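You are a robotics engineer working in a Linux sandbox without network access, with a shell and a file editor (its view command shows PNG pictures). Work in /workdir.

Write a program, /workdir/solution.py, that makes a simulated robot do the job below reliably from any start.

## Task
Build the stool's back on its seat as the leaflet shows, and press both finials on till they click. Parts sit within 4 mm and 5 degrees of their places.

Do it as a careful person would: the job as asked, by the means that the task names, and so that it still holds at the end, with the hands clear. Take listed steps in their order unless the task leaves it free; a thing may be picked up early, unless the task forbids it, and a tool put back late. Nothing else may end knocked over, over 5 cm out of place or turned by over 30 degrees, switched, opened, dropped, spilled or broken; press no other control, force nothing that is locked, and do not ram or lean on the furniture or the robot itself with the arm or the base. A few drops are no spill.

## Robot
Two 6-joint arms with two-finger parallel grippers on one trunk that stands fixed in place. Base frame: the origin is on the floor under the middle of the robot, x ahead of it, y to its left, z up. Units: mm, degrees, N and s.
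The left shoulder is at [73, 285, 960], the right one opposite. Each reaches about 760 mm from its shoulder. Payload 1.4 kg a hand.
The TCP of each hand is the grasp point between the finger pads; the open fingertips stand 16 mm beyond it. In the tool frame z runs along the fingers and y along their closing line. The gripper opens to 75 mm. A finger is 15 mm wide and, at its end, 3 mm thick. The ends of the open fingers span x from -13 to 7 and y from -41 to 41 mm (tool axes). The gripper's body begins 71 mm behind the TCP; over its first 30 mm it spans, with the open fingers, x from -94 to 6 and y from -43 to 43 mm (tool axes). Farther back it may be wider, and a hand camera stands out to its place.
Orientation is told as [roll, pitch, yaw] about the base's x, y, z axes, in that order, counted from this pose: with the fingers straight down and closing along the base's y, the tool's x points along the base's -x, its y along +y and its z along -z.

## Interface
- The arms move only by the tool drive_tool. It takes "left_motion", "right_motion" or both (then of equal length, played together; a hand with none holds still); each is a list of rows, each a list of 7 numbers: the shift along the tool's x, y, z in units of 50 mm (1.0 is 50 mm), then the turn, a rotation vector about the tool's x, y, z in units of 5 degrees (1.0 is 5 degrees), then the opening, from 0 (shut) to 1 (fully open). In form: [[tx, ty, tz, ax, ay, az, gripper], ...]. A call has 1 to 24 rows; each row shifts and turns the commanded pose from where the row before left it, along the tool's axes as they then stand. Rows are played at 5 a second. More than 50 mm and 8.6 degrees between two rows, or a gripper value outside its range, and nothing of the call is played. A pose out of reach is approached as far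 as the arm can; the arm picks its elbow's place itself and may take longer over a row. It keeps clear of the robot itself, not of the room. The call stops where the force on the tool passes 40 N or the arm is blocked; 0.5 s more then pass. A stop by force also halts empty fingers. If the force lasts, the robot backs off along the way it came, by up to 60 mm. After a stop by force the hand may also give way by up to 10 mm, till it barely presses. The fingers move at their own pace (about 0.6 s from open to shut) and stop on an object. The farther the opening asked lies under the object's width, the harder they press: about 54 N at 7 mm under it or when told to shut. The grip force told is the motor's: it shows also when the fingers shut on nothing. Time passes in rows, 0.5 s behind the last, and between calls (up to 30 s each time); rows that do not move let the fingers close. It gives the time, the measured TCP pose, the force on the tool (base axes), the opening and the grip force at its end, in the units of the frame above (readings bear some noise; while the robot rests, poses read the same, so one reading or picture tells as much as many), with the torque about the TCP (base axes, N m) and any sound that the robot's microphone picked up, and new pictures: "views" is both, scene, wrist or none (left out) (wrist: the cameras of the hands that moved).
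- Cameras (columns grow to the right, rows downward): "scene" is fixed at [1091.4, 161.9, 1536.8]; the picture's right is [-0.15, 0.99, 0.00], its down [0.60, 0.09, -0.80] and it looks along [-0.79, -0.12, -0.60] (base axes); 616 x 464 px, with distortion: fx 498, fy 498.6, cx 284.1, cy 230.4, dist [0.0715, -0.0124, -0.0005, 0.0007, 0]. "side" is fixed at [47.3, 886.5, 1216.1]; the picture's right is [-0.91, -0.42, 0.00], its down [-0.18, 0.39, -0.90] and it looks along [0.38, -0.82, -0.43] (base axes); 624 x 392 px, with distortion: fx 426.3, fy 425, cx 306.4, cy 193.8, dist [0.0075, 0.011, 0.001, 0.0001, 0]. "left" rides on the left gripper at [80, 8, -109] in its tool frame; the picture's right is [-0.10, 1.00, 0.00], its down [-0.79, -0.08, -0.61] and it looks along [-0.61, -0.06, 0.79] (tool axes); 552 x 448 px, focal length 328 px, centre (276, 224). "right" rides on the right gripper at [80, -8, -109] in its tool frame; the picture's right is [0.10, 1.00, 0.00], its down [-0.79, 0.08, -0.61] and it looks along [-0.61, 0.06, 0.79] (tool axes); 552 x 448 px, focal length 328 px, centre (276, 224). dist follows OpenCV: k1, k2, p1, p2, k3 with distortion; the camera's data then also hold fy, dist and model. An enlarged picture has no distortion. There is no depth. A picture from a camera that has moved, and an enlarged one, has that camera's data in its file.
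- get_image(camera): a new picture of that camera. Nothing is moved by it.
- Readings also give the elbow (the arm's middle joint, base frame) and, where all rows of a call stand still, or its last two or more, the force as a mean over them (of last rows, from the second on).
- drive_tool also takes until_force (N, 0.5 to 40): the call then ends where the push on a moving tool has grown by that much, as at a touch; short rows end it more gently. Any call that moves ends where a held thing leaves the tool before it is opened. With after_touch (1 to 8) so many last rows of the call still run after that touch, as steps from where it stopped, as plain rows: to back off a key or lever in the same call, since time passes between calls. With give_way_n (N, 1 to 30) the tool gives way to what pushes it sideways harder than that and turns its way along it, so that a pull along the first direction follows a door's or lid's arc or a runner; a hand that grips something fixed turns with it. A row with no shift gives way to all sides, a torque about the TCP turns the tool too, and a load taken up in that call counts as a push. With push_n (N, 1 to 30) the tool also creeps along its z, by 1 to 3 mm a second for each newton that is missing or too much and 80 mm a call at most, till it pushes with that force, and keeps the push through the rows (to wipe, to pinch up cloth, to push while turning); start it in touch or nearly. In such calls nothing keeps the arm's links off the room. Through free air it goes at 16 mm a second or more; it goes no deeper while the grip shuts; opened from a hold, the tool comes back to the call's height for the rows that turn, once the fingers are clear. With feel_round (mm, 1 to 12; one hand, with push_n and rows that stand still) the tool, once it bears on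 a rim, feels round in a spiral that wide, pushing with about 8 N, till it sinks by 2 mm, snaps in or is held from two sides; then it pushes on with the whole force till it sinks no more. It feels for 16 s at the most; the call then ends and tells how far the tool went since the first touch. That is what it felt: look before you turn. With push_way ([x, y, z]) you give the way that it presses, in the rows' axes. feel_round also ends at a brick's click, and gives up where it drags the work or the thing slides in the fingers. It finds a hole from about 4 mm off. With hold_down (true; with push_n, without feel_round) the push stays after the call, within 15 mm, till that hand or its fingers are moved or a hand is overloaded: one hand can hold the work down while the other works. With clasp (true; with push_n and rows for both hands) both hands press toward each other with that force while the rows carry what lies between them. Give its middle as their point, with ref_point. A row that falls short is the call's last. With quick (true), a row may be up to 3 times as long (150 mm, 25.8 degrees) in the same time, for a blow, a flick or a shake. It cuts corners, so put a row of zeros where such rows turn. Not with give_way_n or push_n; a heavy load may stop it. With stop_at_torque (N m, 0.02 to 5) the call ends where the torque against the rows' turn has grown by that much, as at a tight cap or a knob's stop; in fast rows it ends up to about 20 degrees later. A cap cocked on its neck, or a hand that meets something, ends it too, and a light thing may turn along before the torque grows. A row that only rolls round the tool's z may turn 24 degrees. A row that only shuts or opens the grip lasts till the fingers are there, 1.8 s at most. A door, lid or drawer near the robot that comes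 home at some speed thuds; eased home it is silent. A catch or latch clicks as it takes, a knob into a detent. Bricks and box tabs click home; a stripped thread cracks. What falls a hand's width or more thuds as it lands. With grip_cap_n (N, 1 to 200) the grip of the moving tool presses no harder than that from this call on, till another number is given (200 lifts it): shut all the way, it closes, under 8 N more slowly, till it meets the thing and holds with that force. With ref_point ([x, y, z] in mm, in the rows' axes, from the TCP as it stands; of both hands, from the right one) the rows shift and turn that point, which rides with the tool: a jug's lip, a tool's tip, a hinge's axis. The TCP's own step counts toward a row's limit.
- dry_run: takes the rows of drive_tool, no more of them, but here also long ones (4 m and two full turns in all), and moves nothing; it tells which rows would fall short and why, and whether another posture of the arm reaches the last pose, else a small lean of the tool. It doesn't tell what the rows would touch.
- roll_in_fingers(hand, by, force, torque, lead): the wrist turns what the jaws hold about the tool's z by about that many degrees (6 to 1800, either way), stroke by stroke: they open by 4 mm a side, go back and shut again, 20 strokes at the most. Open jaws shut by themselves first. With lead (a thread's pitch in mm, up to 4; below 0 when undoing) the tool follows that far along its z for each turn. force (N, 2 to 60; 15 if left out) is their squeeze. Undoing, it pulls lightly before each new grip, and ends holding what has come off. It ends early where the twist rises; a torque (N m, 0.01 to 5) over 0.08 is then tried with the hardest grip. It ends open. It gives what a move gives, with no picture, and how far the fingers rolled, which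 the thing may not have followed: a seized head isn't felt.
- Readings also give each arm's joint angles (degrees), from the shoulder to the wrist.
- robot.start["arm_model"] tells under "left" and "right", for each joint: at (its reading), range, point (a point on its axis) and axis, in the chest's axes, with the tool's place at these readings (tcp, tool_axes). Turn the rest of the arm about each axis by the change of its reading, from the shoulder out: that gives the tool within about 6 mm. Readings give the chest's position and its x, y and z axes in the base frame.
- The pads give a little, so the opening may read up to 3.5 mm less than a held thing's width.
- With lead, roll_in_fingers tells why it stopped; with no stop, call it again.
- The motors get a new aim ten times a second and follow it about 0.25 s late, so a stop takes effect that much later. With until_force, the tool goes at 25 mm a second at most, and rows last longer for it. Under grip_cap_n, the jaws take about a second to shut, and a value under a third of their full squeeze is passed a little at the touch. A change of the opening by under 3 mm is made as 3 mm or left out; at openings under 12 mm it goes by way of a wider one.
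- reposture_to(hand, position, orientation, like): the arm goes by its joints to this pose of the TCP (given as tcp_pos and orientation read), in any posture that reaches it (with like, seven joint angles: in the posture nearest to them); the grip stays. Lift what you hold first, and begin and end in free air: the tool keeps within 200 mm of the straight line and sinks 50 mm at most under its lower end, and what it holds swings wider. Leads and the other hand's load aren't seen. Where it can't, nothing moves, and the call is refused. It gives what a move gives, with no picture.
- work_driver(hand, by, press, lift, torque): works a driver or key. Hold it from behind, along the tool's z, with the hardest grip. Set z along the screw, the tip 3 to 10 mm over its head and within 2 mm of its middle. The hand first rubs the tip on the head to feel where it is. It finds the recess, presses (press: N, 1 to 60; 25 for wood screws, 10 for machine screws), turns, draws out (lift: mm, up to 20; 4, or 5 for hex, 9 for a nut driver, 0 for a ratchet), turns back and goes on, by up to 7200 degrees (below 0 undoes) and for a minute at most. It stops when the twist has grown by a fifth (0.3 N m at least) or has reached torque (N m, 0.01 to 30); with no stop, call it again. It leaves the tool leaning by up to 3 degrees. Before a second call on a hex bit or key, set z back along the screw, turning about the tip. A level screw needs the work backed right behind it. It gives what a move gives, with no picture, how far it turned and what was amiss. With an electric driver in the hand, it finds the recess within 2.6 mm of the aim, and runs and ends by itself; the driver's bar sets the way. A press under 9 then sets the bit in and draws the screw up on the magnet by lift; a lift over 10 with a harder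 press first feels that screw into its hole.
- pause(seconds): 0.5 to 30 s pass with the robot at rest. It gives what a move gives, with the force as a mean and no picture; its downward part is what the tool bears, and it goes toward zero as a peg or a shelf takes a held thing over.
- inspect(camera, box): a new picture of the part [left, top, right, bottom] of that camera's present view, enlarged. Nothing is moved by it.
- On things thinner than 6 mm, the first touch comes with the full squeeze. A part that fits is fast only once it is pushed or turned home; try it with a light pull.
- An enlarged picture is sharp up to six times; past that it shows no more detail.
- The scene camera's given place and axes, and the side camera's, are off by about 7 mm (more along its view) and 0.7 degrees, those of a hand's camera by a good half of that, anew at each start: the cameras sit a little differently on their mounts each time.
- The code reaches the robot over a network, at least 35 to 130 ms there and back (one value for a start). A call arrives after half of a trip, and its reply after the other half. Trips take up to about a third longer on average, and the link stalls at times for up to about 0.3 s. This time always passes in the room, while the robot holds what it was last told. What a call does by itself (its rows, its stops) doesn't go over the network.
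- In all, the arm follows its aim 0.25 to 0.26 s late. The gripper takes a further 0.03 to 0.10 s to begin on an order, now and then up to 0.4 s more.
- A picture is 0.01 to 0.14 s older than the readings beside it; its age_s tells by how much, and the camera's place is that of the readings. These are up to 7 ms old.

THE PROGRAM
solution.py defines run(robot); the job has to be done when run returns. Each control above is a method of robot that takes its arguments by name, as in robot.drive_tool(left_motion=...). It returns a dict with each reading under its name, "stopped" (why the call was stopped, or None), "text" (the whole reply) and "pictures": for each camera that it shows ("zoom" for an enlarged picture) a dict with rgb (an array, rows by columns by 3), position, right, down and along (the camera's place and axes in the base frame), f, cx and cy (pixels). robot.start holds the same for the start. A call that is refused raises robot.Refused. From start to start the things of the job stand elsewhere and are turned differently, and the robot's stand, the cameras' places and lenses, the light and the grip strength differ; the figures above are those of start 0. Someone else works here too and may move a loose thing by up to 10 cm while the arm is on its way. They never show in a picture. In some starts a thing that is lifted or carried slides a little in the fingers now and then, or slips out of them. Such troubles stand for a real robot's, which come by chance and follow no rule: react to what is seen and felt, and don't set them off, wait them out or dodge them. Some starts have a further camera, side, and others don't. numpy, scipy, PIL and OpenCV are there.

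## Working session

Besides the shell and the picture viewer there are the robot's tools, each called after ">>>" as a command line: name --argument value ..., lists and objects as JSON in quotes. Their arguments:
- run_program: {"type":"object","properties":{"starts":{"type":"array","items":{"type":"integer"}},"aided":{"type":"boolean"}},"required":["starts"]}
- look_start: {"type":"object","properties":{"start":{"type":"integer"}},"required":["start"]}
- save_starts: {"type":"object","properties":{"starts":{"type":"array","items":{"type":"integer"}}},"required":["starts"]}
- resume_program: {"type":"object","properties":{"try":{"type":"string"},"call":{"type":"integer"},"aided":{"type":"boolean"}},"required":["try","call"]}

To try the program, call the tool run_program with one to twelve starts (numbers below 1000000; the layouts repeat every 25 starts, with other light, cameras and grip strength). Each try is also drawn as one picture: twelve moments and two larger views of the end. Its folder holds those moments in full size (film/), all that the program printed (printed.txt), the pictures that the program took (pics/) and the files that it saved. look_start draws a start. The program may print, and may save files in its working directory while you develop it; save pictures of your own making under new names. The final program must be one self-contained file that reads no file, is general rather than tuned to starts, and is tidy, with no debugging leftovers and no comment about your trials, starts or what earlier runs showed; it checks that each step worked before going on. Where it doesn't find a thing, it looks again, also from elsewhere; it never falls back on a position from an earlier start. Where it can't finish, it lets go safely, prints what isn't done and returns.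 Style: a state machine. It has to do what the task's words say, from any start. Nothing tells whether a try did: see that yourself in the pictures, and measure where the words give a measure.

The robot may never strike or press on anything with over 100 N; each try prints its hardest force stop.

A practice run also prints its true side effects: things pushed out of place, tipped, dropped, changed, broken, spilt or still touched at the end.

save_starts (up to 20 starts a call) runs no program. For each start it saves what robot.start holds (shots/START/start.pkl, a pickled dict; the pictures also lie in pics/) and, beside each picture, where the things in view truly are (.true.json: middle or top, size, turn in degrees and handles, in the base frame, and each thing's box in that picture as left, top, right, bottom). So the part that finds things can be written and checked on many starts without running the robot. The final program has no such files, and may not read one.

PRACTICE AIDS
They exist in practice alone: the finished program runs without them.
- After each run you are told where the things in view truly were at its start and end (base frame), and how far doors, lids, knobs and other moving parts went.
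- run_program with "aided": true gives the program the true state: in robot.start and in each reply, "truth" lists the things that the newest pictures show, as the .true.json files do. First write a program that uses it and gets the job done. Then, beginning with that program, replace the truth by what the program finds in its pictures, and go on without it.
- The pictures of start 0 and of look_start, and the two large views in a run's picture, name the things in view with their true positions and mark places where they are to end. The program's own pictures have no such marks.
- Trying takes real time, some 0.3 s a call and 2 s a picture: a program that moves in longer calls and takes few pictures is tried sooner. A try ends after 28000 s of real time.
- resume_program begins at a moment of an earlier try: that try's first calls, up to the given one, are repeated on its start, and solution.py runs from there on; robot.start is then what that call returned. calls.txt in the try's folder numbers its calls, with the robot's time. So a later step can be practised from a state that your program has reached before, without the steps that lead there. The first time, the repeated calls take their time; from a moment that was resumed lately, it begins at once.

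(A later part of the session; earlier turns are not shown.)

>>> run_program --starts '[0,1,2,4,5,6,13,19,20,3]' --aided true

```text
start 0: the program ran to its end; ended at 912 s after 416 calls; force stops 0; side effects: none; picture: runs/022_start0/film.png
truly, at the start (base frame, mm): back post middle [475.0, -340.0, 842.0], turned -90.0 degrees; spindle middle [405.0, -200.0, 827.0], turned -90.0 degrees; spindle middle [335.0, -270.0, 827.0], turned -90.0 degrees; spindle middle [405.0, -270.0, 827.0], turned -90.0 degrees; spindle middle [405.0, -340.0, 827.0], turned -90.0 degrees; spindle middle [475.0, -270.0, 827.0], turned -90.0 degrees; spindle middle [335.0, -200.0, 827.0], turned -90.0 degrees; back post middle [475.0, -200.0, 842.0], turned -90.0 degrees; back rail middle [357.0, 369.0, 756.0], turned 154.0 degrees; ball finial middle [417.0, -463.0, 754.0], turned -75.0 degrees; ball finial middle [231.0, -309.0, 754.0], turned 82.0 degrees; stool seat middle [358.0, 50.0, 754.0], turned -90.0 degrees
truly, at the end (base frame, mm): back post middle [399.0, -72.0, 845.0], turned -44.0 degrees; spindle middle [466.0, 114.0, 830.0], turned 10.0 degrees; spindle middle [480.0, 28.0, 830.0], turned -92.0 degrees; spindle middle [465.0, -14.0, 830.0], turned -83.0 degrees; spindle middle [480.0, 72.0, 830.0], turned -46.0 degrees; spindle middle [437.0, -49.0, 830.0], turned -62.0 degrees; spindle middle [438.0, 149.0, 830.0], turned -53.0 degrees; back post middle [400.0, 173.0, 845.0], turned -43.0 degrees; back rail middle [439.0, 50.0, 914.0], turned -90.0 degrees; ball finial middle [399.0, -72.0, 949.0], turned -138.0 degrees; ball finial middle [400.0, 172.0, 949.0], turned -17.0 degrees; leaflet middle [660.0, 316.0, 873.0], turned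 -86.0 degrees; stool seat middle [358.0, 50.0, 754.0], turned -90.0 degrees
9  0.7 -0.5] turn [ 0. -0.  0.] F [ 0.  -0.1  0.5] w 27.8
   release: off [0.2 0.6 0.9] lean 0.2@-32 yaw -22.5 F [ 0.  -0.1  0.5] w 27.8
LOOK #366 t=795 
   fit finial #369 r [  61.4 -533.6  -17.8] moved [-0.1  0.1  0.2] lean 79.0@104 yaw 104.2 q 0.94
TAKE #369 t=802 right finial no. 11 at [  56.1 -512.7  -13.6] cost 25 tilt 34 head -75 -> (array([-112., -105.,   22.]), 0)
   fit finial #372 r [  62.7 -532.5  -15.5] moved [1.2 1.  2.3] lean 79.0@104 yaw 104.2 q 0.94
   approach right 2 miss [1.8 1.9 6.1] bias [-0.9  1.1 -0.3 -0.3 -0.4  0.8]
SET_DOWN #377 t=824 
   release: off [-10.3   0.3   5.6] lean 1.6@-52 yaw -73.2 F [ 0.8 -1.   4.7] w 27.8
LOOK #384 t=842 
   fit finial #387 r [-121.6 -107.1    1.1] moved [-0.1 -0.1  0.1] lean 0.0@0 yaw 0.0 q 0.95
TAKE #387 t=849 right finial no. 11 at [-121.6 -107.1   23.1] cost 4 tilt 15 head 90 -> right finial
   fit finial #390 r [-121.4 -105.9   -0.1] moved [ 0.2  1.2 -1.2] lean 0.0@0 yaw 0.0 q 0.80
   approach right 2 miss [-4.2 -0.7  3.7] bias [-1.1  1.2 -0.5 -1.2 -0.4  0.6]
FIT_IN #395 t=868 
   fit group #401 r [-0.4 -1.8  0.3] moved [-0.5 -1.6  0.4] lean 0.1@-144 yaw 0.2 q 0.78
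   fit group #401 r [0.5 0.3 0. ] moved [0.5 0.3 0. ] lean 0.0@0 yaw 0.0 q 0.84
   fit group #401 l [ 0.5 -0.5  0.3] moved [ 0.7 -0.2 -0.1] lean 0.2@28 yaw 0.1 q 0.75
   fit group #401 l [ 0.8 -0.4  0.1] moved [ 0.8 -0.4  0.1] lean 0.0@0 yaw 0.0 q 0.80
   fit finial #401 rl [  39.9 -113.2  206.2] moved [-1.5  2.4  2.3] lean 0.6@164 yaw 39.6 q 0.78
   approach right 3 miss [-1.7  0.9  0.8] bias [-1.5  0.7  0.2 -1.1 -0.4  0.4]
   fit group #406 r [-2.9 -1.4  0.1] moved [-3.1 -1.1  0.3] lean 0.2@-132 yaw 0.3 q 0.77
   fit group #406 r [0.9 0.2 0.2] moved [0.9 0.2 0.2] lean 0.0@0 yaw 0.0 q 0.79
   fit group #406 l [ 1.1 -0.5  0.7] moved [ 1.3 -0.2  0.5] lean 0.2@47 yaw 0.1 q 0.74
   fit group #406 l [ 0.4 -0.2  0.1] moved [ 0.4 -0.2  0.1] lean 0.0@0 yaw 0.0 q 0.80
   fit finial #406 rl [  47.5 -123.3  180.3] moved [ 0.3 -1.5 -0.6] lean 1.7@-174 yaw 37.7 q 0.74
   sink: tcp off [-0.3 -0.5  0.8] turn [-0.3 -0.4  0.1] F [-1.6 -1.5  2.7] w 28.0
PRESS #407 t=892 
   lean 10 tcp [-0.   0.2 -1.5] turn [-0.1  0.   0.1] F [ 1.4  1.1 14.3] w 28.0
  SOUND 409 heard snap
   lean 14 tcp [ 1.5  0.1 -2.7] turn [-0.3 -0.3  0. ] F [ 0.9  1.2 17. ] w 28.0
   lean 0 tcp [ 1.8  0.4 -0.2] turn [-0.1 -0.6 -0. ] F [-3.7 -1.4 -3.3] w 28.0
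   release: off [ 1.6 -0.2  0.6] lean 1.1@157 yaw 37.6 F [-3.7 -1.4 -3.3] w 28.0
FINISH #412 t=903 
END #416 t=912 placed 11

start 1: the program ran to its end; ended at 1027 s after 470 calls; force stops 0; side effects: none; picture: runs/022_start1/film.png
truly, at the start (base frame, mm): back post middle [575.0, -390.0, 842.0], turned -90.0 degrees; spindle middle [505.0, -250.0, 827.0], turned -90.0 degrees; spindle middle [435.0, -320.0, 827.0], turned -90.0 degrees; spindle middle [505.0, -320.0, 827.0], turned -90.0 degrees; spindle middle [505.0, -390.0, 827.0], turned -90.0 degrees; spindle middle [575.0, -320.0, 827.0], turned -90.0 degrees; spindle middle [435.0, -250.0, 827.0], turned -90.0 degrees; back post middle [575.0, -250.0, 842.0], turned -90.0 degrees; back rail middle [453.0, 358.0, 756.0], turned 3.0 degrees; ball finial middle [535.0, -198.0, 754.0], turned 47.0 degrees; ball finial middle [303.0, -199.0, 754.0], turned -33.0 degrees; stool seat middle [458.0, 0.0, 754.0], turned -90.0 degrees
truly, at the end (base frame, mm): back post middle [500.0, -121.0, 845.0], turned -56.0 degrees; spindle middle [580.0, -21.0, 830.0], turned -40.0 degrees; spindle middle [537.0, 100.0, 830.0], turned -30.0 degrees; spindle middle [565.0, 65.0, 830.0], turned -37.0 degrees; spindle middle [565.0, -63.0, 830.0], turned -40.0 degrees; spindle middle [538.0, -98.0, 830.0], turned -46.0 degrees; spindle middle [580.0, 24.0, 830.0], turned -8.0 degrees; back post middle [499.0, 123.0, 845.0], turned -80.0 degrees; back rail middle [539.0, 1.0, 914.0], turned -90.0 degrees; ball finial middle [500.0, -121.0, 949.0], turned -178.0 degrees; ball finial middle [499.0, 123.0, 949.0], turned 68.0 degrees
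32 
   release: off [-2.5 -1.3 -2.3] lean 0.7@-3 yaw -127.5 F [-2.3 -0.   3.4] w 28.2
LOOK #434 t=948 
   fit finial #437 l [-111.3  101.     1.5] moved [-0.1  0.1  0.2] lean 0.0@0 yaw 0.0 q 0.93
TAKE #437 t=953 left finial no. 11 at [-111.3  101.    23.5] cost 6 tilt 25 head -37 -> left finial
   fit finial #440 l [-113.3  101.4    2.9] moved [-1.9  0.4  1.4] lean 0.0@0 yaw 0.0 q 0.81
   approach left 2 miss [-0.5  0.6 -2.1] bias [ 0.  -0.6 -0.1  0.3  0.1  0.1]
FIT_IN #445 t=972 
   fit group #451 l [1.1 1.2 0.2] moved [ 1.3  1.5 -0. ] lean 0.2@23 yaw 0.1 q 0.88
   fit group #451 l [ 0.1 -0.3  0.2] moved [ 0.1 -0.3  0.2] lean 0.0@0 yaw 0.0 q 0.89
   fit group #451 r [4.5 1.9 1.3] moved [4.5 1.8 1.3] lean 0.1@-95 yaw 0.0 q 0.83
   fit group #451 r [1.1 1.2 0.2] moved [1.1 1.2 0.2] lean 0.0@0 yaw 0.0 q 0.85
   fit finial #451 lr [ 48.2 118.8 198. ] moved [-0.7 -3.  -1.6] lean 0.7@138 yaw -22.2 q 0.88
   approach left 2 miss [-0.2  0.  -1.4] bias [ 0.  -0.3 -0.6  0.6  0.2 -0.2]
   fit group #455 l [-1.   0.2 -0.3] moved [-1.1  0.4 -0.2] lean 0.1@123 yaw 0.1 q 0.88
   fit group #455 l [ 1.2 -0.6  0.2] moved [ 1.2 -0.6  0.2] lean 0.0@0 yaw 0.0 q 0.88
   fit group #455 r [3.7 1.2 1.7] moved [3.9 1.2 1.5] lean 0.2@-30 yaw 0.0 q 0.76
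   fit group #455 r [1.4 1.4 0.3] moved [1.4 1.4 0.3] lean 0.0@0 yaw 0.0 q 0.76
   fit finial #455 lr [ 48.7 124.3 178.5] moved [ 0.8  1.4 -0.1] lean 0.8@-12 yaw -22.2 q 0.85
   approach left 2 miss [ 0.6 -0.   1.7] bias [ 0.1 -0.3 -0.3  0.5  0.4 -0.1]
   fit group #459 l [-0.2  1.2 -0.5] moved [-0.5  1.7 -0.1] lean 0.2@139 yaw 0.2 q 0.84
   fit group #459 l [ 1.2 -0.9  0. ] moved [ 1.2 -0.9  0. ] lean 0.0@0 yaw 0.0 q 0.87
   fit group #459 r [4.  1.6 1.2] moved [4.1 1.4 1.1] lean 0.1@-27 yaw -0.1 q 0.80
   fit group #459 r [1.5 1.1 0.5] moved [1.5 1.1 0.5] lean 0.0@0 yaw 0.0 q 0.79
   fit finial #459 lr [ 48.9 122.9 181.4] moved [-0.4  0.3 -0.2] lean 1.3@160 yaw -22.5 q 0.86
   sink: tcp off [ 1.2 -0.4  0.9] turn [-0.  -0.5 -0.1] F [ 1.5 -0.6  5.2] w 28.1
PRESS #460 t=1002 
   lean 10 tcp [-0.7  1.2 -1.6] turn [0.1 0.4 0. ] F [ 0.9  0.6 12.1] w 28.1
   lean 14 tcp [-1.4  0.6 -2.4] turn [ 0.3  0.5 -0.1] F [-0.8 -0.3 15.8] w 28.1
  SOUND 463 heard snap
   lean 18 tcp [-3.3  0.8 -4.8] turn [ 0.4  1.1 -0.2] F [ 0.1  0.7 19.3] w 28.1
   lean 0 tcp [ 0.3 -0.4 -0.3] turn [-0.1 -0.1 -0. ] F [ 3.5 -1.5  2.7] w 28.1
   release: off [ 1.5 -0.8  0.6] lean 0.5@162 yaw -22.6 F [ 3.5 -1.5  2.7] w 28.1
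FINISH #466 t=1018 
END #470 t=1027 placed 11

start 2: the program ran to its end; ended at 911 s after 418 calls; force stops 0; side effects: none; picture: runs/022_start2/film.png
truly, at the start (base frame, mm): back post middle [525.0, -290.0, 842.0], turned -90.0 degrees; spindle middle [455.0, -150.0, 827.0], turned -90.0 degrees; spindle middle [385.0, -220.0, 827.0], turned -90.0 degrees; spindle middle [455.0, -220.0, 827.0], turned -90.0 degrees; spindle middle [455.0, -290.0, 827.0], turned -90.0 degrees; spindle middle [525.0, -220.0, 827.0], turned -90.0 degrees; spindle middle [385.0, -150.0, 827.0], turned -90.0 degrees; back post middle [525.0, -150.0, 842.0], turned -90.0 degrees; back rail middle [452.0, 400.0, 756.0], turned -1.0 degrees; ball finial middle [372.0, -104.0, 754.0], turned 152.0 degrees; ball finial middle [368.0, -387.0, 754.0], turned 148.0 degrees; stool seat middle [408.0, 100.0, 754.0], turned -90.0 degrees
truly, at the end (base frame, mm): back post middle [450.0, -22.0, 845.0], turned -54.0 degrees; spindle middle [530.0, 122.0, 830.0], turned -34.0 degrees; spindle middle [530.0, 78.0, 830.0], turned -82.0 degrees; spindle middle [515.0, 36.0, 830.0], turned -60.0 degrees; spindle middle [515.0, 164.0, 830.0], turned -52.0 degrees; spindle middle [487.0, 1.0, 830.0], turned -53.0 degrees; spindle middle [488.0, 199.0, 830.0], turned -51.0 degrees; back post middle [450.0, 222.0, 845.0], turned -57.0 degrees; back rail middle [489.0, 100.0, 914.0], turned -90.0 degrees; ball finial middle [450.0, -22.0, 949.0], turned -65.0 degrees; ball finial middle [450.0, 222.0, 949.0], turned -62.0 degrees; stool seat middle [408.0, 100.0, 754.0], turned -90.0 degrees
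s [ 0.1 -0.1 -0.3  0.   0.2  0.1]
FIT_IN #391 t=854 
   fit group #397 r [-0.1 -3.3  0.1] moved [-0.2 -3.6  0.3] lean 0.2@-144 yaw -0.1 q 0.78
   fit group #397 r [1. 1. 0.] moved [1. 1. 0.] lean 0.0@0 yaw 0.0 q 0.85
   fit group #397 l [3.7 1.1 0.4] moved [3.7 1.2 0.4] lean 0.2@89 yaw -0.1 q 0.77
   fit group #397 l [ 0.7 -0.2  0. ] moved [ 0.7 -0.2  0. ] lean 0.0@0 yaw 0.0 q 0.85
   fit finial #397 rl [  48.3 -119.   197.5] moved [ 1.1  3.3 -0.5] lean 1.0@-124 yaw 37.5 q 0.80
   approach right 2 miss [-0.1  0.  -1.7] bias [ 0.2 -0.2 -0.2  0.1  0.3  0.1]
   fit group #401 r [-2.1 -3.   1.5] moved [-2.2 -2.9  1.7] lean 0.2@130 yaw -0.1 q 0.77
   fit group #401 r [-0.9  2.3  0.1] moved [-0.9  2.3  0.1] lean 0.0@0 yaw 0.0 q 0.68
   fit group #401 l [2.7 1.5 0.5] moved [2.9 1.8 0.3] lean 0.2@40 yaw 0.1 q 0.74
   fit group #401 l [ 1.6 -0.7  0.5] moved [ 1.6 -0.7  0.5] lean 0.0@0 yaw 0.0 q 0.82
   fit finial #401 rl [  50.4 -125.9  175.2] moved [ 2.5 -2.6 -3.1] lean 1.7@44 yaw 37.3 q 0.82
   approach right 2 miss [ 0.1 -0.2 -0.2] bias [ 0.3 -0.  -0.6  0.3  0.2  0.1]
   fit group #405 r [-0.3 -2.6  0.2] moved [-0.4 -2.4  0.3] lean 0.2@113 yaw 0.0 q 0.79
   fit group #405 r [0.6 0.7 0.1] moved [0.6 0.7 0.1] lean 0.0@0 yaw 0.0 q 0.82
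   fit group #405 l [3.1 1.2 0.6] moved [3.3 1.5 0.2] lean 0.3@45 yaw 0.1 q 0.72
   fit group #405 l [ 0.7 -0.2  0.1] moved [ 0.7 -0.2  0.1] lean 0.0@0 yaw 0.0 q 0.76
   fit finial #405 rl [  46.6 -122.   180.9] moved [-1.4  1.   1.1] lean 1.1@-16 yaw 37.4 q 0.77
   approach right 1 miss [-0.5  0.3 -0.6] bias [ 0.3 -0.1 -0.5  0.2  0.3 -0. ]
   fit group #408 r [-1.  -2.9 -0.5] moved [-1.3 -3.  -0.1] lean 0.2@168 yaw -0.1 q 0.77
   fit group #408 r [1.  1.2 0.2] moved [1.  1.2 0.2] lean 0.0@0 yaw 0.0 q 0.79
   fit group #408 l [2.  2.  0.3] moved [ 2.3  2.1 -0.1] lean 0.3@33 yaw -0.0 q 0.70
   fit group #408 l [ 0.8 -0.3  0.4] moved [ 0.8 -0.3  0.4] lean 0.0@0 yaw 0.0 q 0.69
   fit finial #408 rl [  48.4 -122.2  179.8] moved [-0.1 -0.5  0.3] lean 2.5@-118 yaw 37.4 q 0.79
   sink: tcp off [-1.1 -1.2  0.3] turn [0.2 0.1 0. ] F [-4.3 -3.2  0.8] w 27.9
PRESS #409 t=889 
   lean 10 tcp [-0.6  0.3 -2.3] turn [-0.   0.4  0.1] F [ 1.7  2.2 13.1] w 27.9
  SOUND 411 heard snap
   lean 14 tcp [-1.   2.8 -4. ] turn [0.6 0.7 0.2] F [-0.2 -0.5 14.2] w 27.9
   lean 0 tcp [ 0.7  2.  -0.5] turn [0.8 0.1 0. ] F [2.  1.2 0.8] w 27.9
   release: off [-0.4  0.9 -0.2] lean 1.0@-81 yaw 37.5 F [2.  1.2 0.8] w 27.9
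FINISH #414 t=901 
END #418 t=910 placed 11

start 4: the program ran to its end; ended at 1865 s after 938 calls; force stops 0; side effects: ws finial0 on the floor; picture: runs/022_start4/film.png
truly, at the start (base frame, mm): back post middle [575.0, -290.0, 842.0], turned -90.0 degrees; spindle middle [505.0, -150.0, 827.0], turned -90.0 degrees; spindle middle [435.0, -220.0, 827.0], turned -90.0 degrees; spindle middle [505.0, -220.0, 827.0], turned -90.0 degrees; spindle middle [505.0, -290.0, 827.0], turned -90.0 degrees; spindle middle [575.0, -220.0, 827.0], turned -90.0 degrees; spindle middle [435.0, -150.0, 827.0], turned -90.0 degrees; back post middle [575.0, -150.0, 842.0], turned -90.0 degrees; back rail middle [440.0, 503.0, 756.0], turned -49.0 degrees; ball finial middle [444.0, -101.0, 754.0], turned 126.0 degrees; ball finial middle [336.0, -176.0, 754.0], turned 83.0 degrees; stool seat middle [458.0, 100.0, 754.0], turned -90.0 degrees
truly, at the end (base frame, mm): back post middle [499.0, -22.0, 845.0], turned -56.0 degrees; spindle middle [565.0, 36.0, 830.0], turned -79.0 degrees; spindle middle [580.0, 123.0, 830.0], turned -34.0 degrees; spindle middle [580.0, 78.0, 830.0], turned -52.0 degrees; spindle middle [565.0, 165.0, 830.0], turned -34.0 degrees; spindle middle [537.0, 1.0, 830.0], turned -79.0 degrees; spindle middle [537.0, 199.0, 830.0], turned -58.0 degrees; back post middle [500.0, 223.0, 845.0], turned -56.0 degrees; back rail middle [539.0, 100.0, 914.0], turned -90.0 degrees; ball finial middle [300.0, -67.0, 14.0], turned -100.0 degrees; ball finial middle [500.0, 223.0, 949.0], turned -103.0 degrees; stool seat middle [458.0, 100.0, 754.0], turned -90.0 degrees
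0.7 -2.6] turn [0.3 0.8 0.1] F [-1.9  1.1 17.1] w 28.1
   lean 0 tcp [-0.4  0.4 -1.1] turn [-0.1  0.   0.1] F [-1.6  0.2 -1.5] w 28.1
   release: off [ 2.1 -0.7  1.1] lean 0.4@147 yaw -15.0 F [-1.6  0.2 -1.5] w 28.1
LOOK #430 t=936 
   fit finial #433 r [ 151.  -406.2   -4.6] moved [0. 0. 0.] lean 0.0@0 yaw 0.0 q 0.00
the finial is not where it was
RECOVER #433 t=942 
SEARCH #434 t=944 
LOOK #452 t=969 
   fit finial #455 r [  53.4 -105.6   11.3] moved [ 0.2  0.3 -0.3] lean 79.0@-111 yaw -111.9 q 0.76
the finial is not where it was
RECOVER #455 t=976 
SEARCH #456 t=981 
SEARCH #492 t=1042 
SEARCH #525 t=1103 
SEARCH #567 t=1182 
LOOK #582 t=1215 
   fit finial #585 r [-220.2 -415.5  -17.6] moved [-0.1 -0.2 -0.1] lean 79.0@-102 yaw -102.6 q 0.45
the finial is not where it was
RECOVER #585 t=1222 
SEARCH #586 t=1225 
SEARCH #622 t=1289 
LOOK #634 t=1312 
   fit finial #637 r [ 100.6 -113.1   11.8] moved [ 1.3  1.5 -0.1] lean 79.0@154 yaw 154.5 q 0.67
the finial is not where it was
RECOVER #637 t=1319 
SEARCH #638 t=1325 
LOOK #653 t=1349 
   fit finial #656 r [ 204.4 -391.3  -31.2] moved [0. 0. 0.] lean 0.0@0 yaw 0.0 q 0.00
the finial is not where it was
RECOVER #656 t=1354 
SEARCH #657 t=1356 
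LOOK #681 t=1393 
   fit finial #686 r [  63.9 -120.6   12.3] moved [-4.2 -1.9 -0.3] lean 79.0@-14 yaw -14.8 q 0.79
the finial is not where it was
RECOVER #686 t=1403 
SEARCH #687 t=1408 
SEARCH #725 t=1475 
LOOK #749 t=1519 
   fit finial #752 r [ 106.4 -113.5   11.5] moved [-0.2 -0.3 -0.2] lean 79.0@150 yaw 150.2 q 0.68
the finial is not where it was
RECOVER #752 t=1527 
SEARCH #753 t=1531 
SEARCH #791 t=1595 
LOOK #806 t=1626 
   fit finial #809 r [ 134.1 -522.7  -30.4] moved [0. 0. 0.] lean 0.0@0 yaw 0.0 q 0.00
the finial is not where it was
RECOVER #809 t=1633 
SEARCH #810 t=1636 
LOOK #837 t=1678 
   fit finial #840 l [200.6 340.3 -28.5] moved [0. 0. 0.] lean 0.0@0 yaw 0.0 q 0.00
the finial is not where it was
RECOVER #840 t=1686 
SEARCH #841 t=1689 
SEARCH #877 t=1750 
LOOK #889 t=1772 
   fit finial #894 r [136.3 -71.2   9.2] moved [-2.3 -0.1 -0.3] lean 79.0@156 yaw 156.9 q 0.68
the finial is not where it was
RECOVER #894 t=1783 
SEARCH #895 t=1787 
LOOK #906 t=1810 
   fit finial #909 r [ 194.6 -404.   -27.8] moved [0. 0. 0.] lean 0.0@0 yaw 0.0 q 0.00
the finial is not where it was
RECOVER #909 t=1816 
SEARCH #910 t=1818 
LOOK #934 t=1854 
the finial cannot be looked at
GIVE_UP #934 t=1854 
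not done: right finial
FINISH #934 t=1854 
END #938 t=1865 placed 10

start 5: the program ran to its end; ended at 1250 s after 578 calls; force stops 0; side effects: none; picture: runs/022_start5/film.png
truly, at the start (base frame, mm): back post middle [475.0, -340.0, 842.0], turned -90.0 degrees; spindle middle [405.0, -200.0, 827.0], turned -90.0 degrees; spindle middle [335.0, -270.0, 827.0], turned -90.0 degrees; spindle middle [405.0, -270.0, 827.0], turned -90.0 degrees; spindle middle [405.0, -340.0, 827.0], turned -90.0 degrees; spindle middle [475.0, -270.0, 827.0], turned -90.0 degrees; spindle middle [335.0, -200.0, 827.0], turned -90.0 degrees; back post middle [475.0, -200.0, 842.0], turned -90.0 degrees; back rail middle [430.0, 371.0, 756.0], turned -36.0 degrees; ball finial middle [557.0, -10.0, 754.0], turned 156.0 degrees; ball finial middle [210.0, -198.0, 754.0], turned -105.0 degrees; stool seat middle [358.0, 50.0, 754.0], turned -90.0 degrees
truly, at the end (base frame, mm): back post middle [401.0, -71.0, 845.0], turned -56.0 degrees; spindle middle [465.0, 115.0, 830.0], turned 11.0 degrees; spindle middle [481.0, 29.0, 830.0], turned -7.0 degrees; spindle middle [466.0, -13.0, 830.0], turned -33.0 degrees; spindle middle [480.0, 74.0, 830.0], turned -34.0 degrees; spindle middle [438.0, -48.0, 830.0], turned -56.0 degrees; spindle middle [437.0, 150.0, 830.0], turned -51.0 degrees; back post middle [399.0, 173.0, 845.0], turned -77.0 degrees; back rail middle [439.0, 51.0, 914.0], turned -90.0 degrees; ball finial middle [400.0, 173.0, 950.0], turned -28.0 degrees; ball finial middle [401.0, -71.0, 949.0], turned -179.0 degrees; stool seat middle [358.0, 51.0, 754.0], turned -90.0 degrees; leaflet middle [721.0, 444.0, 873.0], turned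 -87.0 degrees
2 miss [-2.  -1.2 -1.9] bias [ 0.  -0.4 -0.4  0.4 -0.1 -0.3]
SET_DOWN #535 t=1148 
   release: off [-2.5 -0.2  5. ] lean 1.8@-19 yaw 142.0 F [-1.6 -0.9  4.1] w 28.1
LOOK #542 t=1167 
   fit finial #545 r [-110.9  -98.8    0.6] moved [ 1.1  3.1 -0. ] lean 0.0@0 yaw 0.0 q 0.78
TAKE #545 t=1173 right finial no. 10 at [-110.9  -98.8   22.6] cost 5 tilt 20 head 67 -> right finial
   fit finial #548 r [-111.6 -102.1   -0.6] moved [-0.7 -3.3 -1.2] lean 0.0@0 yaw 0.0 q 0.81
   approach right 2 miss [ 0.4 -0.4 -0.5] bias [ 0.1 -0.2 -0.3  0.4  0.   0. ]
FIT_IN #553 t=1194 
   fit group #559 r [ 0.8 -2.1  0. ] moved [ 0.8 -1.5 -0. ] lean 0.0@52 yaw 0.3 q 0.86
   fit group #559 r [ 0.1  0.2 -0.3] moved [ 0.1  0.2 -0.3] lean 0.0@0 yaw 0.0 q 0.87
   fit group #559 l [4.4 0.7 0.4] moved [4.5 0.9 0.2] lean 0.2@57 yaw -0.0 q 0.76
   fit group #559 l [ 1.1 -0.7  0. ] moved [ 1.1 -0.7  0. ] lean 0.0@0 yaw 0.0 q 0.84
   fit finial #559 rl [  45.2 -117.5  199.4] moved [-2.2  2.1  1.9] lean 0.4@-137 yaw 23.3 q 0.78
   approach right 3 miss [1.3 1.1 0.1] bias [ 0.1 -0.1 -0.2  0.2  0.   0. ]
   fit group #564 r [-2.4 -1.8 -1.1] moved [-2.4 -1.1 -1.1] lean 0.1@85 yaw 0.3 q 0.83
   fit group #564 r [1.7 0.8 0.2] moved [1.7 0.8 0.2] lean 0.0@0 yaw 0.0 q 0.81
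   fit group #564 l [3.9 0.9 0.8] moved [4.1 1.2 0.5] lean 0.2@46 yaw 0.0 q 0.72
   fit group #564 l [ 1.2 -0.6  0.1] moved [ 1.2 -0.6  0.1] lean 0.0@0 yaw 0.0 q 0.82
   fit finial #564 rl [  50.4 -123.8  180.1] moved [ 1.  -1.5  0. ] lean 1.4@86 yaw 22.3 q 0.80
   approach right 2 miss [0.2 0.4 1.2] bias [ 0.1 -0.1 -0.2  0.2  0.   0.2]
   fit group #568 r [-1.7 -1.3 -0.9] moved [-1.6 -0.5 -1.2] lean 0.3@62 yaw 0.3 q 0.84
   fit group #568 r [1.5 1.  0.2] moved [1.5 1.  0.2] lean 0.0@0 yaw 0.0 q 0.80
   fit group #568 l [4.1 0.9 0.5] moved [4.3 1.2 0.2] lean 0.3@52 yaw 0.0 q 0.71
   fit group #568 l [ 1.6 -1.1  0.2] moved [ 1.6 -1.1  0.2] lean 0.0@0 yaw 0.0 q 0.85
   fit finial #568 rl [  49.2 -123.   180.9] moved [ 0.4 -0.5 -0.3] lean 0.8@159 yaw 22.7 q 0.84
   sink: tcp off [1.5 0.1 1.3] turn [-0.2 -0.3 -0.1] F [1.5 0.9 4.8] w 28.4
PRESS #569 t=1229 
   lean 10 tcp [-1.5 -0.9 -2.1] turn [-0.4  0.3  0.1] F [ 2.1  1.1 14.8] w 28.4
  SOUND 571 heard snap
   lean 14 tcp [-2.  -1.5 -3.7] turn [-0.7  0.5  0.1] F [ 1.7  0.2 18. ] w 28.1
   lean 0 tcp [-0.7 -0.8 -0.8] turn [-0.1  0.1  0.1] F [1.2 0.9 1.2] w 28.1
   release: off [ 0.8 -0.7  0.5] lean 0.5@124 yaw 22.5 F [1.2 0.9 1.2] w 28.1
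FINISH #574 t=1240 
END #578 t=1250 placed 11

start 6: the program ran to its end; ended at 1011 s after 457 calls; force stops 0; side effects: none; picture: runs/022_start6/film.png
truly, at the start (base frame, mm): back post middle [525.0, -340.0, 842.0], turned -90.0 degrees; spindle middle [455.0, -200.0, 827.0], turned -90.0 degrees; spindle middle [385.0, -270.0, 827.0], turned -90.0 degrees; spindle middle [455.0, -270.0, 827.0], turned -90.0 degrees; spindle middle [455.0, -340.0, 827.0], turned -90.0 degrees; spindle middle [525.0, -270.0, 827.0], turned -90.0 degrees; spindle middle [385.0, -200.0, 827.0], turned -90.0 degrees; back post middle [525.0, -200.0, 842.0], turned -90.0 degrees; back rail middle [493.0, 378.0, 756.0], turned 119.0 degrees; ball finial middle [509.0, -430.0, 754.0], turned 25.0 degrees; ball finial middle [338.0, -332.0, 754.0], turned -116.0 degrees; stool seat middle [408.0, 50.0, 754.0], turned -90.0 degrees
truly, at the end (base frame, mm): back post middle [450.0, -72.0, 845.0], turned -51.0 degrees; spindle middle [530.0, 72.0, 830.0], turned -24.0 degrees; spindle middle [530.0, 28.0, 830.0], turned -7.0 degrees; spindle middle [515.0, -14.0, 830.0], turned -59.0 degrees; spindle middle [488.0, 149.0, 830.0], turned -43.0 degrees; spindle middle [487.0, -49.0, 830.0], turned -61.0 degrees; spindle middle [515.0, 114.0, 830.0], turned 11.0 degrees; back post middle [450.0, 173.0, 845.0], turned -66.0 degrees; back rail middle [489.0, 50.0, 914.0], turned -90.0 degrees; ball finial middle [450.0, -72.0, 949.0], turned 103.0 degrees; ball finial middle [450.0, 173.0, 949.0], turned -14.0 degrees; stool seat middle [408.0, 50.0, 754.0], turned -90.0 degrees
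-0.3 -0.4] turn [-0.1  0.1 -0. ] F [ 1.3 -1.1  1.6] w 28.1
   release: off [-0.8  0.4  0.4] lean 0.2@108 yaw -14.9 F [ 1.3 -1.1  1.6] w 28.1
LOOK #407 t=890 
   fit finial #410 r [ 118.5 -479.2  -17.6] moved [-0.3  0.1  0.2] lean 79.0@-152 yaw -152.2 q 0.93
TAKE #410 t=896 right finial no. 11 at [  99.4 -489.3  -13.4] cost 26 tilt 48 head 27 -> (array([-112., -105.,   22.]), 0)
   fit finial #413 r [ 118.2 -483.1  -19.9] moved [-0.3 -3.9 -2.3] lean 79.0@-152 yaw -152.2 q 0.92
   approach right 2 miss [-0.4  0.6 -1.7] bias [ 0.2 -0.2 -0.2 -0.   0.4  0.2]
SET_DOWN #418 t=922 
   release: off [-1.2  0.7  5.5] lean 1.4@170 yaw 121.3 F [0.2 0.9 3.5] w 28.1
LOOK #426 t=944 
   fit finial #429 r [-112.  -104.6    1.4] moved [-0.1 -0.1  0.4] lean 0.0@0 yaw 0.0 q 0.94
TAKE #429 t=949 right finial no. 11 at [-112.  -104.6   23.4] cost 6 tilt 20 head 37 -> right finial
   fit finial #432 r [-110.5 -103.2    1. ] moved [ 1.5  1.4 -0.4] lean 0.0@0 yaw 0.0 q 0.76
   approach right 2 miss [-1.7 -0.9 -1.1] bias [-0.   0.1 -0.6  0.3  0.2  0.2]
FIT_IN #437 t=968 
   fit group #443 r [-2.4 -0.5 -0.2] moved [-2.5 -0.  -0.1] lean 0.2@-111 yaw 0.4 q 0.82
   fit group #443 r [ 0.3 -0.3  0.1] moved [ 0.3 -0.3  0.1] lean 0.0@0 yaw 0.0 q 0.87
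   fit group #443 l [1.1 0.3 2.7] moved [1.3 0.8 2.3] lean 0.2@0 yaw 0.3 q 0.79
   fit group #443 l [ 0.9 -0.5  0.1] moved [ 0.9 -0.5  0.1] lean 0.0@0 yaw 0.0 q 0.84
   fit finial #443 rl [  48.8 -121.9  199.2] moved [ 0.6  3.2 -0.5] lean 1.2@168 yaw 29.8 q 0.82
   approach right 2 miss [-0.8  0.  -0.5] bias [ 0.1  0.2 -0.7  0.3  0.4  0.1]
   fit group #447 r [-2.7 -1.2 -0.6] moved [-2.5 -0.6 -0.8] lean 0.2@-64 yaw 0.5 q 0.78
   fit group #447 r [ 0.  -0.   0.1] moved [ 0.  -0.   0.1] lean 0.0@0 yaw 0.0 q 0.70
   fit group #447 l [1.1 0.6 1.9] moved [1.1 1.  1.8] lean 0.1@-53 yaw 0.3 q 0.77
   fit group #447 l [ 2.3 -1.1  0.6] moved [ 2.3 -1.1  0.6] lean 0.0@0 yaw 0.0 q 0.84
   fit finial #447 rl [  48.1 -123.1  178.2] moved [ 0.6 -0.1 -1.4] lean 0.6@30 yaw 29.7 q 0.77
   sink: tcp off [0.9 0.5 0.8] turn [-0.  -0.2 -0. ] F [4.8 2.  4.1] w 28.1
PRESS #448 t=989 
   lean 10 tcp [-0.9 -0.5 -1.5] turn [-0.4  0.2  0.1] F [ 2.3  1.  13.4] w 28.1
  SOUND 450 heard snap
   lean 14 tcp [-0.9 -2.  -3.2] turn [-0.7  0.3  0. ] F [-0.4 -0.2 15.7] w 28.1
   lean 0 tcp [ 0.5 -0.5 -0.8] turn [-0.3 -0.1  0. ] F [-1.4 -2.3 -2.7] w 28.1
   release: off [ 1.4 -0.   0. ] lean 0.5@145 yaw 30.0 F [-1.4 -2.3 -2.7] w 28.1
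FINISH #453 t=1002 
END #457 t=1011 placed 11

start 13: the program ran to its end; ended at 975 s after 441 calls; force stops 0; side effects: none; picture: runs/022_start13/film.png
truly, at the start (base frame, mm): back post middle [575.0, -290.0, 842.0], turned -90.0 degrees; spindle middle [505.0, -150.0, 827.0], turned -90.0 degrees; spindle middle [435.0, -220.0, 827.0], turned -90.0 degrees; spindle middle [505.0, -220.0, 827.0], turned -90.0 degrees; spindle middle [505.0, -290.0, 827.0], turned -90.0 degrees; spindle middle [575.0, -220.0, 827.0], turned -90.0 degrees; spindle middle [435.0, -150.0, 827.0], turned -90.0 degrees; back post middle [575.0, -150.0, 842.0], turned -90.0 degrees; back rail middle [449.0, 456.0, 756.0], turned 118.0 degrees; ball finial middle [336.0, -244.0, 754.0], turned -146.0 degrees; ball finial middle [290.0, -130.0, 754.0], turned -95.0 degrees; stool seat middle [457.0, 100.0, 754.0], turned -90.0 degrees
truly, at the end (base frame, mm): back post middle [500.0, -22.0, 845.0], turned -61.0 degrees; spindle middle [565.0, 36.0, 830.0], turned -66.0 degrees; spindle middle [580.0, 122.0, 830.0], turned -25.0 degrees; spindle middle [580.0, 78.0, 830.0], turned -46.0 degrees; spindle middle [565.0, 164.0, 830.0], turned -37.0 degrees; spindle middle [537.0, 1.0, 830.0], turned -68.0 degrees; spindle middle [537.0, 199.0, 830.0], turned -51.0 degrees; back post middle [500.0, 223.0, 845.0], turned -58.0 degrees; back rail middle [539.0, 100.0, 914.0], turned -90.0 degrees; ball finial middle [500.0, -22.0, 949.0], turned -160.0 degrees; ball finial middle [500.0, 223.0, 949.0], turned 64.0 degrees; stool seat middle [457.0, 100.0, 754.0], turned -90.0 degrees
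3] bias [ 0.2 -0.   0.  -0.1  0.2  0.3]
SET_DOWN #399 t=878 
   release: off [8.9 1.7 2. ] lean 3.1@-127 yaw 44.8 F [-2.  -0.8  5. ] w 27.9
LOOK #406 t=896 
   fit finial #409 r [-104.  -102.     1.9] moved [-0.1 -0.1  0.3] lean 0.0@0 yaw 0.0 q 0.78
TAKE #409 t=901 right finial no. 11 at [-104.  -102.    23.9] cost 7 tilt 25 head 45 -> right finial
   fit finial #412 r [-103.5 -102.1    2.8] moved [ 0.5 -0.1  0.9] lean 0.0@0 yaw 0.0 q 0.83
   approach right 2 miss [-0.6 -2.3 -0.5] bias [ 0.4  0.  -0.3 -0.1  0.3  0.2]
FIT_IN #417 t=921 
   fit group #423 r [ 1.  -2.6 -0.8] moved [ 1.  -2.2 -0.8] lean 0.1@114 yaw 0.2 q 0.84
   fit group #423 r [-0.4 -0.3  0.1] moved [-0.4 -0.3  0.1] lean 0.0@0 yaw 0.0 q 0.87
   fit group #423 l [ 1.  -0.8  0.8] moved [ 1.3 -0.5  0.4] lean 0.3@38 yaw 0.0 q 0.74
   fit group #423 l [ 1.2 -0.8  0.2] moved [ 1.2 -0.8  0.2] lean 0.0@0 yaw 0.0 q 0.86
   fit finial #423 rl [  47.4 -118.   197.1] moved [ 0.4  4.5 -1.4] lean 1.5@21 yaw 30.0 q 0.85
   approach right 3 miss [ 0.5 -1.8 -0.9] bias [ 0.5 -0.4 -0.2 -0.   0.5  0.2]
   fit group #428 r [ 1.1  0.2 -1.3] moved [ 0.7  0.7 -0.8] lean 0.4@156 yaw 0.2 q 0.83
   fit group #428 r [1.3 0.6 0.1] moved [1.3 0.6 0.1] lean 0.0@0 yaw 0.0 q 0.80
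   fit group #428 l [ 1.9 -0.9  0.8] moved [ 2.1 -0.7  0.5] lean 0.2@40 yaw 0.1 q 0.68
   fit group #428 l [ 1.4 -0.8  0.5] moved [ 1.4 -0.8  0.5] lean 0.0@0 yaw 0.0 q 0.85
   fit finial #428 rl [  51.5 -127.2  177. ] moved [ 2.1 -2.4 -2.1] lean 1.4@152 yaw 29.8 q 0.87
   approach right 1 miss [ 0.8  0.  -0.8] bias [ 0.5 -0.5 -0.  -0.1  0.5  0.2]
   fit group #431 r [ 1.6 -1.5 -0.4] moved [ 1.5 -1.3 -0.3] lean 0.1@131 yaw 0.1 q 0.84
   fit group #431 r [0.9 0.8 0.2] moved [0.9 0.8 0.2] lean 0.0@0 yaw 0.0 q 0.84
   fit group #431 l [ 1.3 -0.7  0.9] moved [ 1.5 -0.3  0.5] lean 0.3@50 yaw 0.0 q 0.70
   fit group #431 l [ 1.9 -1.   0.3] moved [ 1.9 -1.   0.3] lean 0.0@0 yaw 0.0 q 0.83
   fit finial #431 rl [  48.  -122.4  179.8] moved [-1.   0.5  0.5] lean 0.8@16 yaw 29.9 q 0.82
   sink: tcp off [-0.6 -0.1  1. ] turn [ 0.2  0.  -0.1] F [6.6 3.9 4.4] w 28.1
PRESS #432 t=952 
   lean 10 tcp [-2.3 -0.3 -4.2] turn [-0.3  0.5  0.2] F [ 3.2  2.1 13.5] w 28.1
  SOUND 434 heard snap
   lean 14 tcp [-3.6 -1.  -6.2] turn [-0.5  1.   0.2] F [ 1.7  1.1 16.6] w 28.1
   lean 0 tcp [-2.  -1.4 -1.4] turn [-0.2  0.4 -0. ] F [ 0.5  0.6 -0.5] w 28.1
   release: off [-2.7 -1.5 -0.4] lean 0.4@0 yaw 29.9 F [ 0.5  0.6 -0.5] w 28.1
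FINISH #437 t=965 
END #441 t=975 placed 11

start 19: the program ran to its end; ended at 1091 s after 487 calls; force stops 0; side effects: none; picture: runs/022_start19/film.png
truly, at the start (base frame, mm): back post middle [575.0, -340.0, 842.0], turned -90.0 degrees; spindle middle [505.0, -200.0, 827.0], turned -90.0 degrees; spindle middle [435.0, -270.0, 827.0], turned -90.0 degrees; spindle middle [505.0, -270.0, 827.0], turned -90.0 degrees; spindle middle [505.0, -340.0, 827.0], turned -90.0 degrees; spindle middle [575.0, -270.0, 827.0], turned -90.0 degrees; spindle middle [435.0, -200.0, 827.0], turned -90.0 degrees; back post middle [575.0, -200.0, 842.0], turned -90.0 degrees; back rail middle [458.0, 362.0, 756.0], turned -30.0 degrees; ball finial middle [732.0, -225.0, 754.0], turned 31.0 degrees; ball finial middle [297.0, -344.0, 754.0], turned 55.0 degrees; stool seat middle [458.0, 50.0, 754.0], turned -90.0 degrees
truly, at the end (base frame, mm): back post middle [500.0, 171.0, 845.0], turned -78.0 degrees; spindle middle [564.0, -15.0, 830.0], turned -67.0 degrees; spindle middle [580.0, 71.0, 830.0], turned -12.0 degrees; spindle middle [579.0, 26.0, 830.0], turned -39.0 degrees; spindle middle [565.0, 113.0, 830.0], turned -45.0 degrees; spindle middle [536.0, -50.0, 830.0], turned -60.0 degrees; spindle middle [537.0, 148.0, 830.0], turned -57.0 degrees; back post middle [498.0, -73.0, 845.0], turned -70.0 degrees; back rail middle [538.0, 49.0, 914.0], turned -90.0 degrees; ball finial middle [500.0, 171.0, 949.0], turned -44.0 degrees; ball finial middle [499.0, -73.0, 949.0], turned -55.0 degrees; stool seat middle [457.0, 49.0, 754.0], turned -90.0 degrees
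@-66 yaw -44.8 F [-4.7 -1.7  3.6] w 28.2
LOOK #452 t=1011 
   fit finial #455 r [-107.  -105.4    1.4] moved [-0.1 -0.1  0.3] lean 0.0@0 yaw 0.0 q 0.77
TAKE #455 t=1017 right finial no. 11 at [-107.1 -105.5   23.6] cost 6 tilt 25 head 37 -> right finial
   fit finial #458 r [-106.7 -104.8    0.5] moved [ 0.4  0.7 -1.1] lean 0.0@0 yaw 0.0 q 0.77
   approach right 1 miss [ 1.9  1.3 -1.2] bias [ 0.2 -0.3  0.2  0.1  0.4 -0.1]
FIT_IN #462 t=1035 
   fit group #468 r [ 0.4 -2.  -1.2] moved [ 0.3 -2.3 -1. ] lean 0.2@-114 yaw -0.1 q 0.85
   fit group #468 r [ 0.3  0.3 -0. ] moved [ 0.3  0.3 -0. ] lean 0.0@0 yaw 0.0 q 0.88
   fit group #468 l [-0.1  0.   0.3] moved [ 0.3  0.3 -0.3] lean 0.5@44 yaw -0.1 q 0.71
   fit group #468 l [ 1.2 -1.2  0.2] moved [ 1.2 -1.2  0.2] lean 0.0@0 yaw 0.0 q 0.88
   fit finial #468 rl [  51.7 -117.5  197.7] moved [ 2.6  4.1 -1.1] lean 0.3@-119 yaw 22.3 q 0.90
   approach right 3 miss [ 0.3 -0.9 -0.9] bias [ 0.5 -0.7  0.3  0.2  0.9  0.1]
   fit group #473 r [-1.  -0.6 -0.9] moved [-1.2 -1.  -0.7] lean 0.2@-136 yaw -0.2 q 0.81
   fit group #473 r [1.1 0.7 0.3] moved [1.1 0.7 0.3] lean 0.0@0 yaw 0.0 q 0.80
   fit group #473 l [ 0.9 -1.3  0. ] moved [ 1.2 -0.9 -0.4] lean 0.4@44 yaw 0.0 q 0.69
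   fit group #473 l [ 1.2 -0.9  0.1] moved [ 1.2 -0.9  0.1] lean 0.0@0 yaw 0.0 q 0.84
   fit finial #473 rl [  48.9 -126.3  177.9] moved [ 0.7 -2.2 -1.1] lean 1.3@28 yaw 22.6 q 0.90
   approach right 1 miss [-0.1  0.6 -1.5] bias [ 0.5 -0.8  0.3  0.3  0.9 -0. ]
   fit group #476 r [-0.6 -0.2 -1.4] moved [-0.6 -0.5 -1.3] lean 0.1@108 yaw -0.2 q 0.82
   fit group #476 r [ 1.5 -0.1  0.1] moved [ 1.5 -0.1  0.1] lean 0.0@0 yaw 0.0 q 0.77
   fit group #476 l [ 0.6 -0.8 -0.2] moved [ 1.  -0.5 -0.8] lean 0.5@46 yaw -0.0 q 0.70
   fit group #476 l [ 1.6 -1.5  0.4] moved [ 1.6 -1.5  0.4] lean 0.0@0 yaw 0.0 q 0.85
   fit finial #476 rl [  48.4 -122.2  178.1] moved [-0.   0.1 -0.4] lean 0.3@117 yaw 22.3 q 0.88
   sink: tcp off [0.9 1.1 0.1] turn [-0.2 -0.2 -0.1] F [4.2 2.4 5.7] w 28.1
PRESS #477 t=1066 
   lean 10 tcp [-2.5  0.  -2.8] turn [-0.4  0.6  0.1] F [-0.6 -1.5 11.5] w 28.1
   lean 14 tcp [-4.4 -0.7 -4. ] turn [-0.6  1.2  0.2] F [-3.  -1.9 13.1] w 28.1
  SOUND 480 heard snap
   lean 18 tcp [-6.1 -1.2 -7.1] turn [-0.7  1.6  0.2] F [ 0.4  0.9 19.9] w 28.1
   lean 0 tcp [-2.8  0.2 -0.7] turn [-0.2  0.5  0.1] F [-0.4 -0.8 -1.5] w 28.1
   release: off [-1.9  1.3 -0.5] lean 0.4@53 yaw 22.5 F [-0.4 -0.8 -1.5] w 28.1
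FINISH #483 t=1081 
END #487 t=1091 placed 11

start 20: the program ran to its end; ended at 1020 s after 484 calls; force stops 0; side effects: none; picture: runs/022_start20/film.png
truly, at the start (base frame, mm): back post middle [575.0, -290.0, 842.0], turned -90.0 degrees; spindle middle [505.0, -150.0, 827.0], turned -90.0 degrees; spindle middle [435.0, -220.0, 827.0], turned -90.0 degrees; spindle middle [505.0, -220.0, 827.0], turned -90.0 degrees; spindle middle [505.0, -290.0, 827.0], turned -90.0 degrees; spindle middle [575.0, -220.0, 827.0], turned -90.0 degrees; spindle middle [435.0, -150.0, 827.0], turned -90.0 degrees; back post middle [575.0, -150.0, 842.0], turned -90.0 degrees; back rail middle [436.0, 493.0, 756.0], turned 69.0 degrees; ball finial middle [736.0, -256.0, 754.0], turned 121.0 degrees; ball finial middle [366.0, -336.0, 754.0], turned -136.0 degrees; stool seat middle [458.0, 100.0, 754.0], turned -90.0 degrees
truly, at the end (base frame, mm): back post middle [500.0, -22.0, 845.0], turned -59.0 degrees; spindle middle [565.0, 36.0, 830.0], turned -72.0 degrees; spindle middle [565.0, 164.0, 830.0], turned -29.0 degrees; spindle middle [580.0, 78.0, 830.0], turned -54.0 degrees; spindle middle [580.0, 122.0, 830.0], turned -23.0 degrees; spindle middle [538.0, 1.0, 830.0], turned -70.0 degrees; spindle middle [537.0, 199.0, 830.0], turned -45.0 degrees; back post middle [500.0, 222.0, 845.0], turned -60.0 degrees; back rail middle [539.0, 100.0, 914.0], turned -90.0 degrees; ball finial middle [736.0, -256.0, 754.0], turned 121.0 degrees; ball finial middle [366.0, -336.0, 754.0], turned -136.0 degrees; stool seat middle [458.0, 100.0, 754.0], turned -90.0 degrees
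 [-0.  -0.5  0.9] turn [ 0.  -0.  -0.2] F [-1.4 -0.7  3.7] w 24.1
CHECK #285 t=613 
   release: off [ 0.  -0.5  0.9] lean 0.0@-98 yaw 29.8 F [-1.4 -0.7  3.7] w 24.1
   fit post #289 rl [  50.8 -123.2  -18.7] moved [1.9 0.3 1.3] lean 0.5@125 yaw 30.0 q 0.81
LOOK #289 t=617 
   fit rail #292 l [ 64.5 366.1 -29. ] moved [-1.6 -2.  -1.1] lean 0.7@-145 yaw 159.1 q 0.96
TAKE #292 t=624 left rail no. 9 at [-18.4 397.6 -13.6] cost 9 tilt 45 head -265 -> rail
   fit rail #295 l [ 66.1 368.9 -28.9] moved [1.3 1.6 1. ] lean 1.3@-101 yaw 159.8 q 0.71
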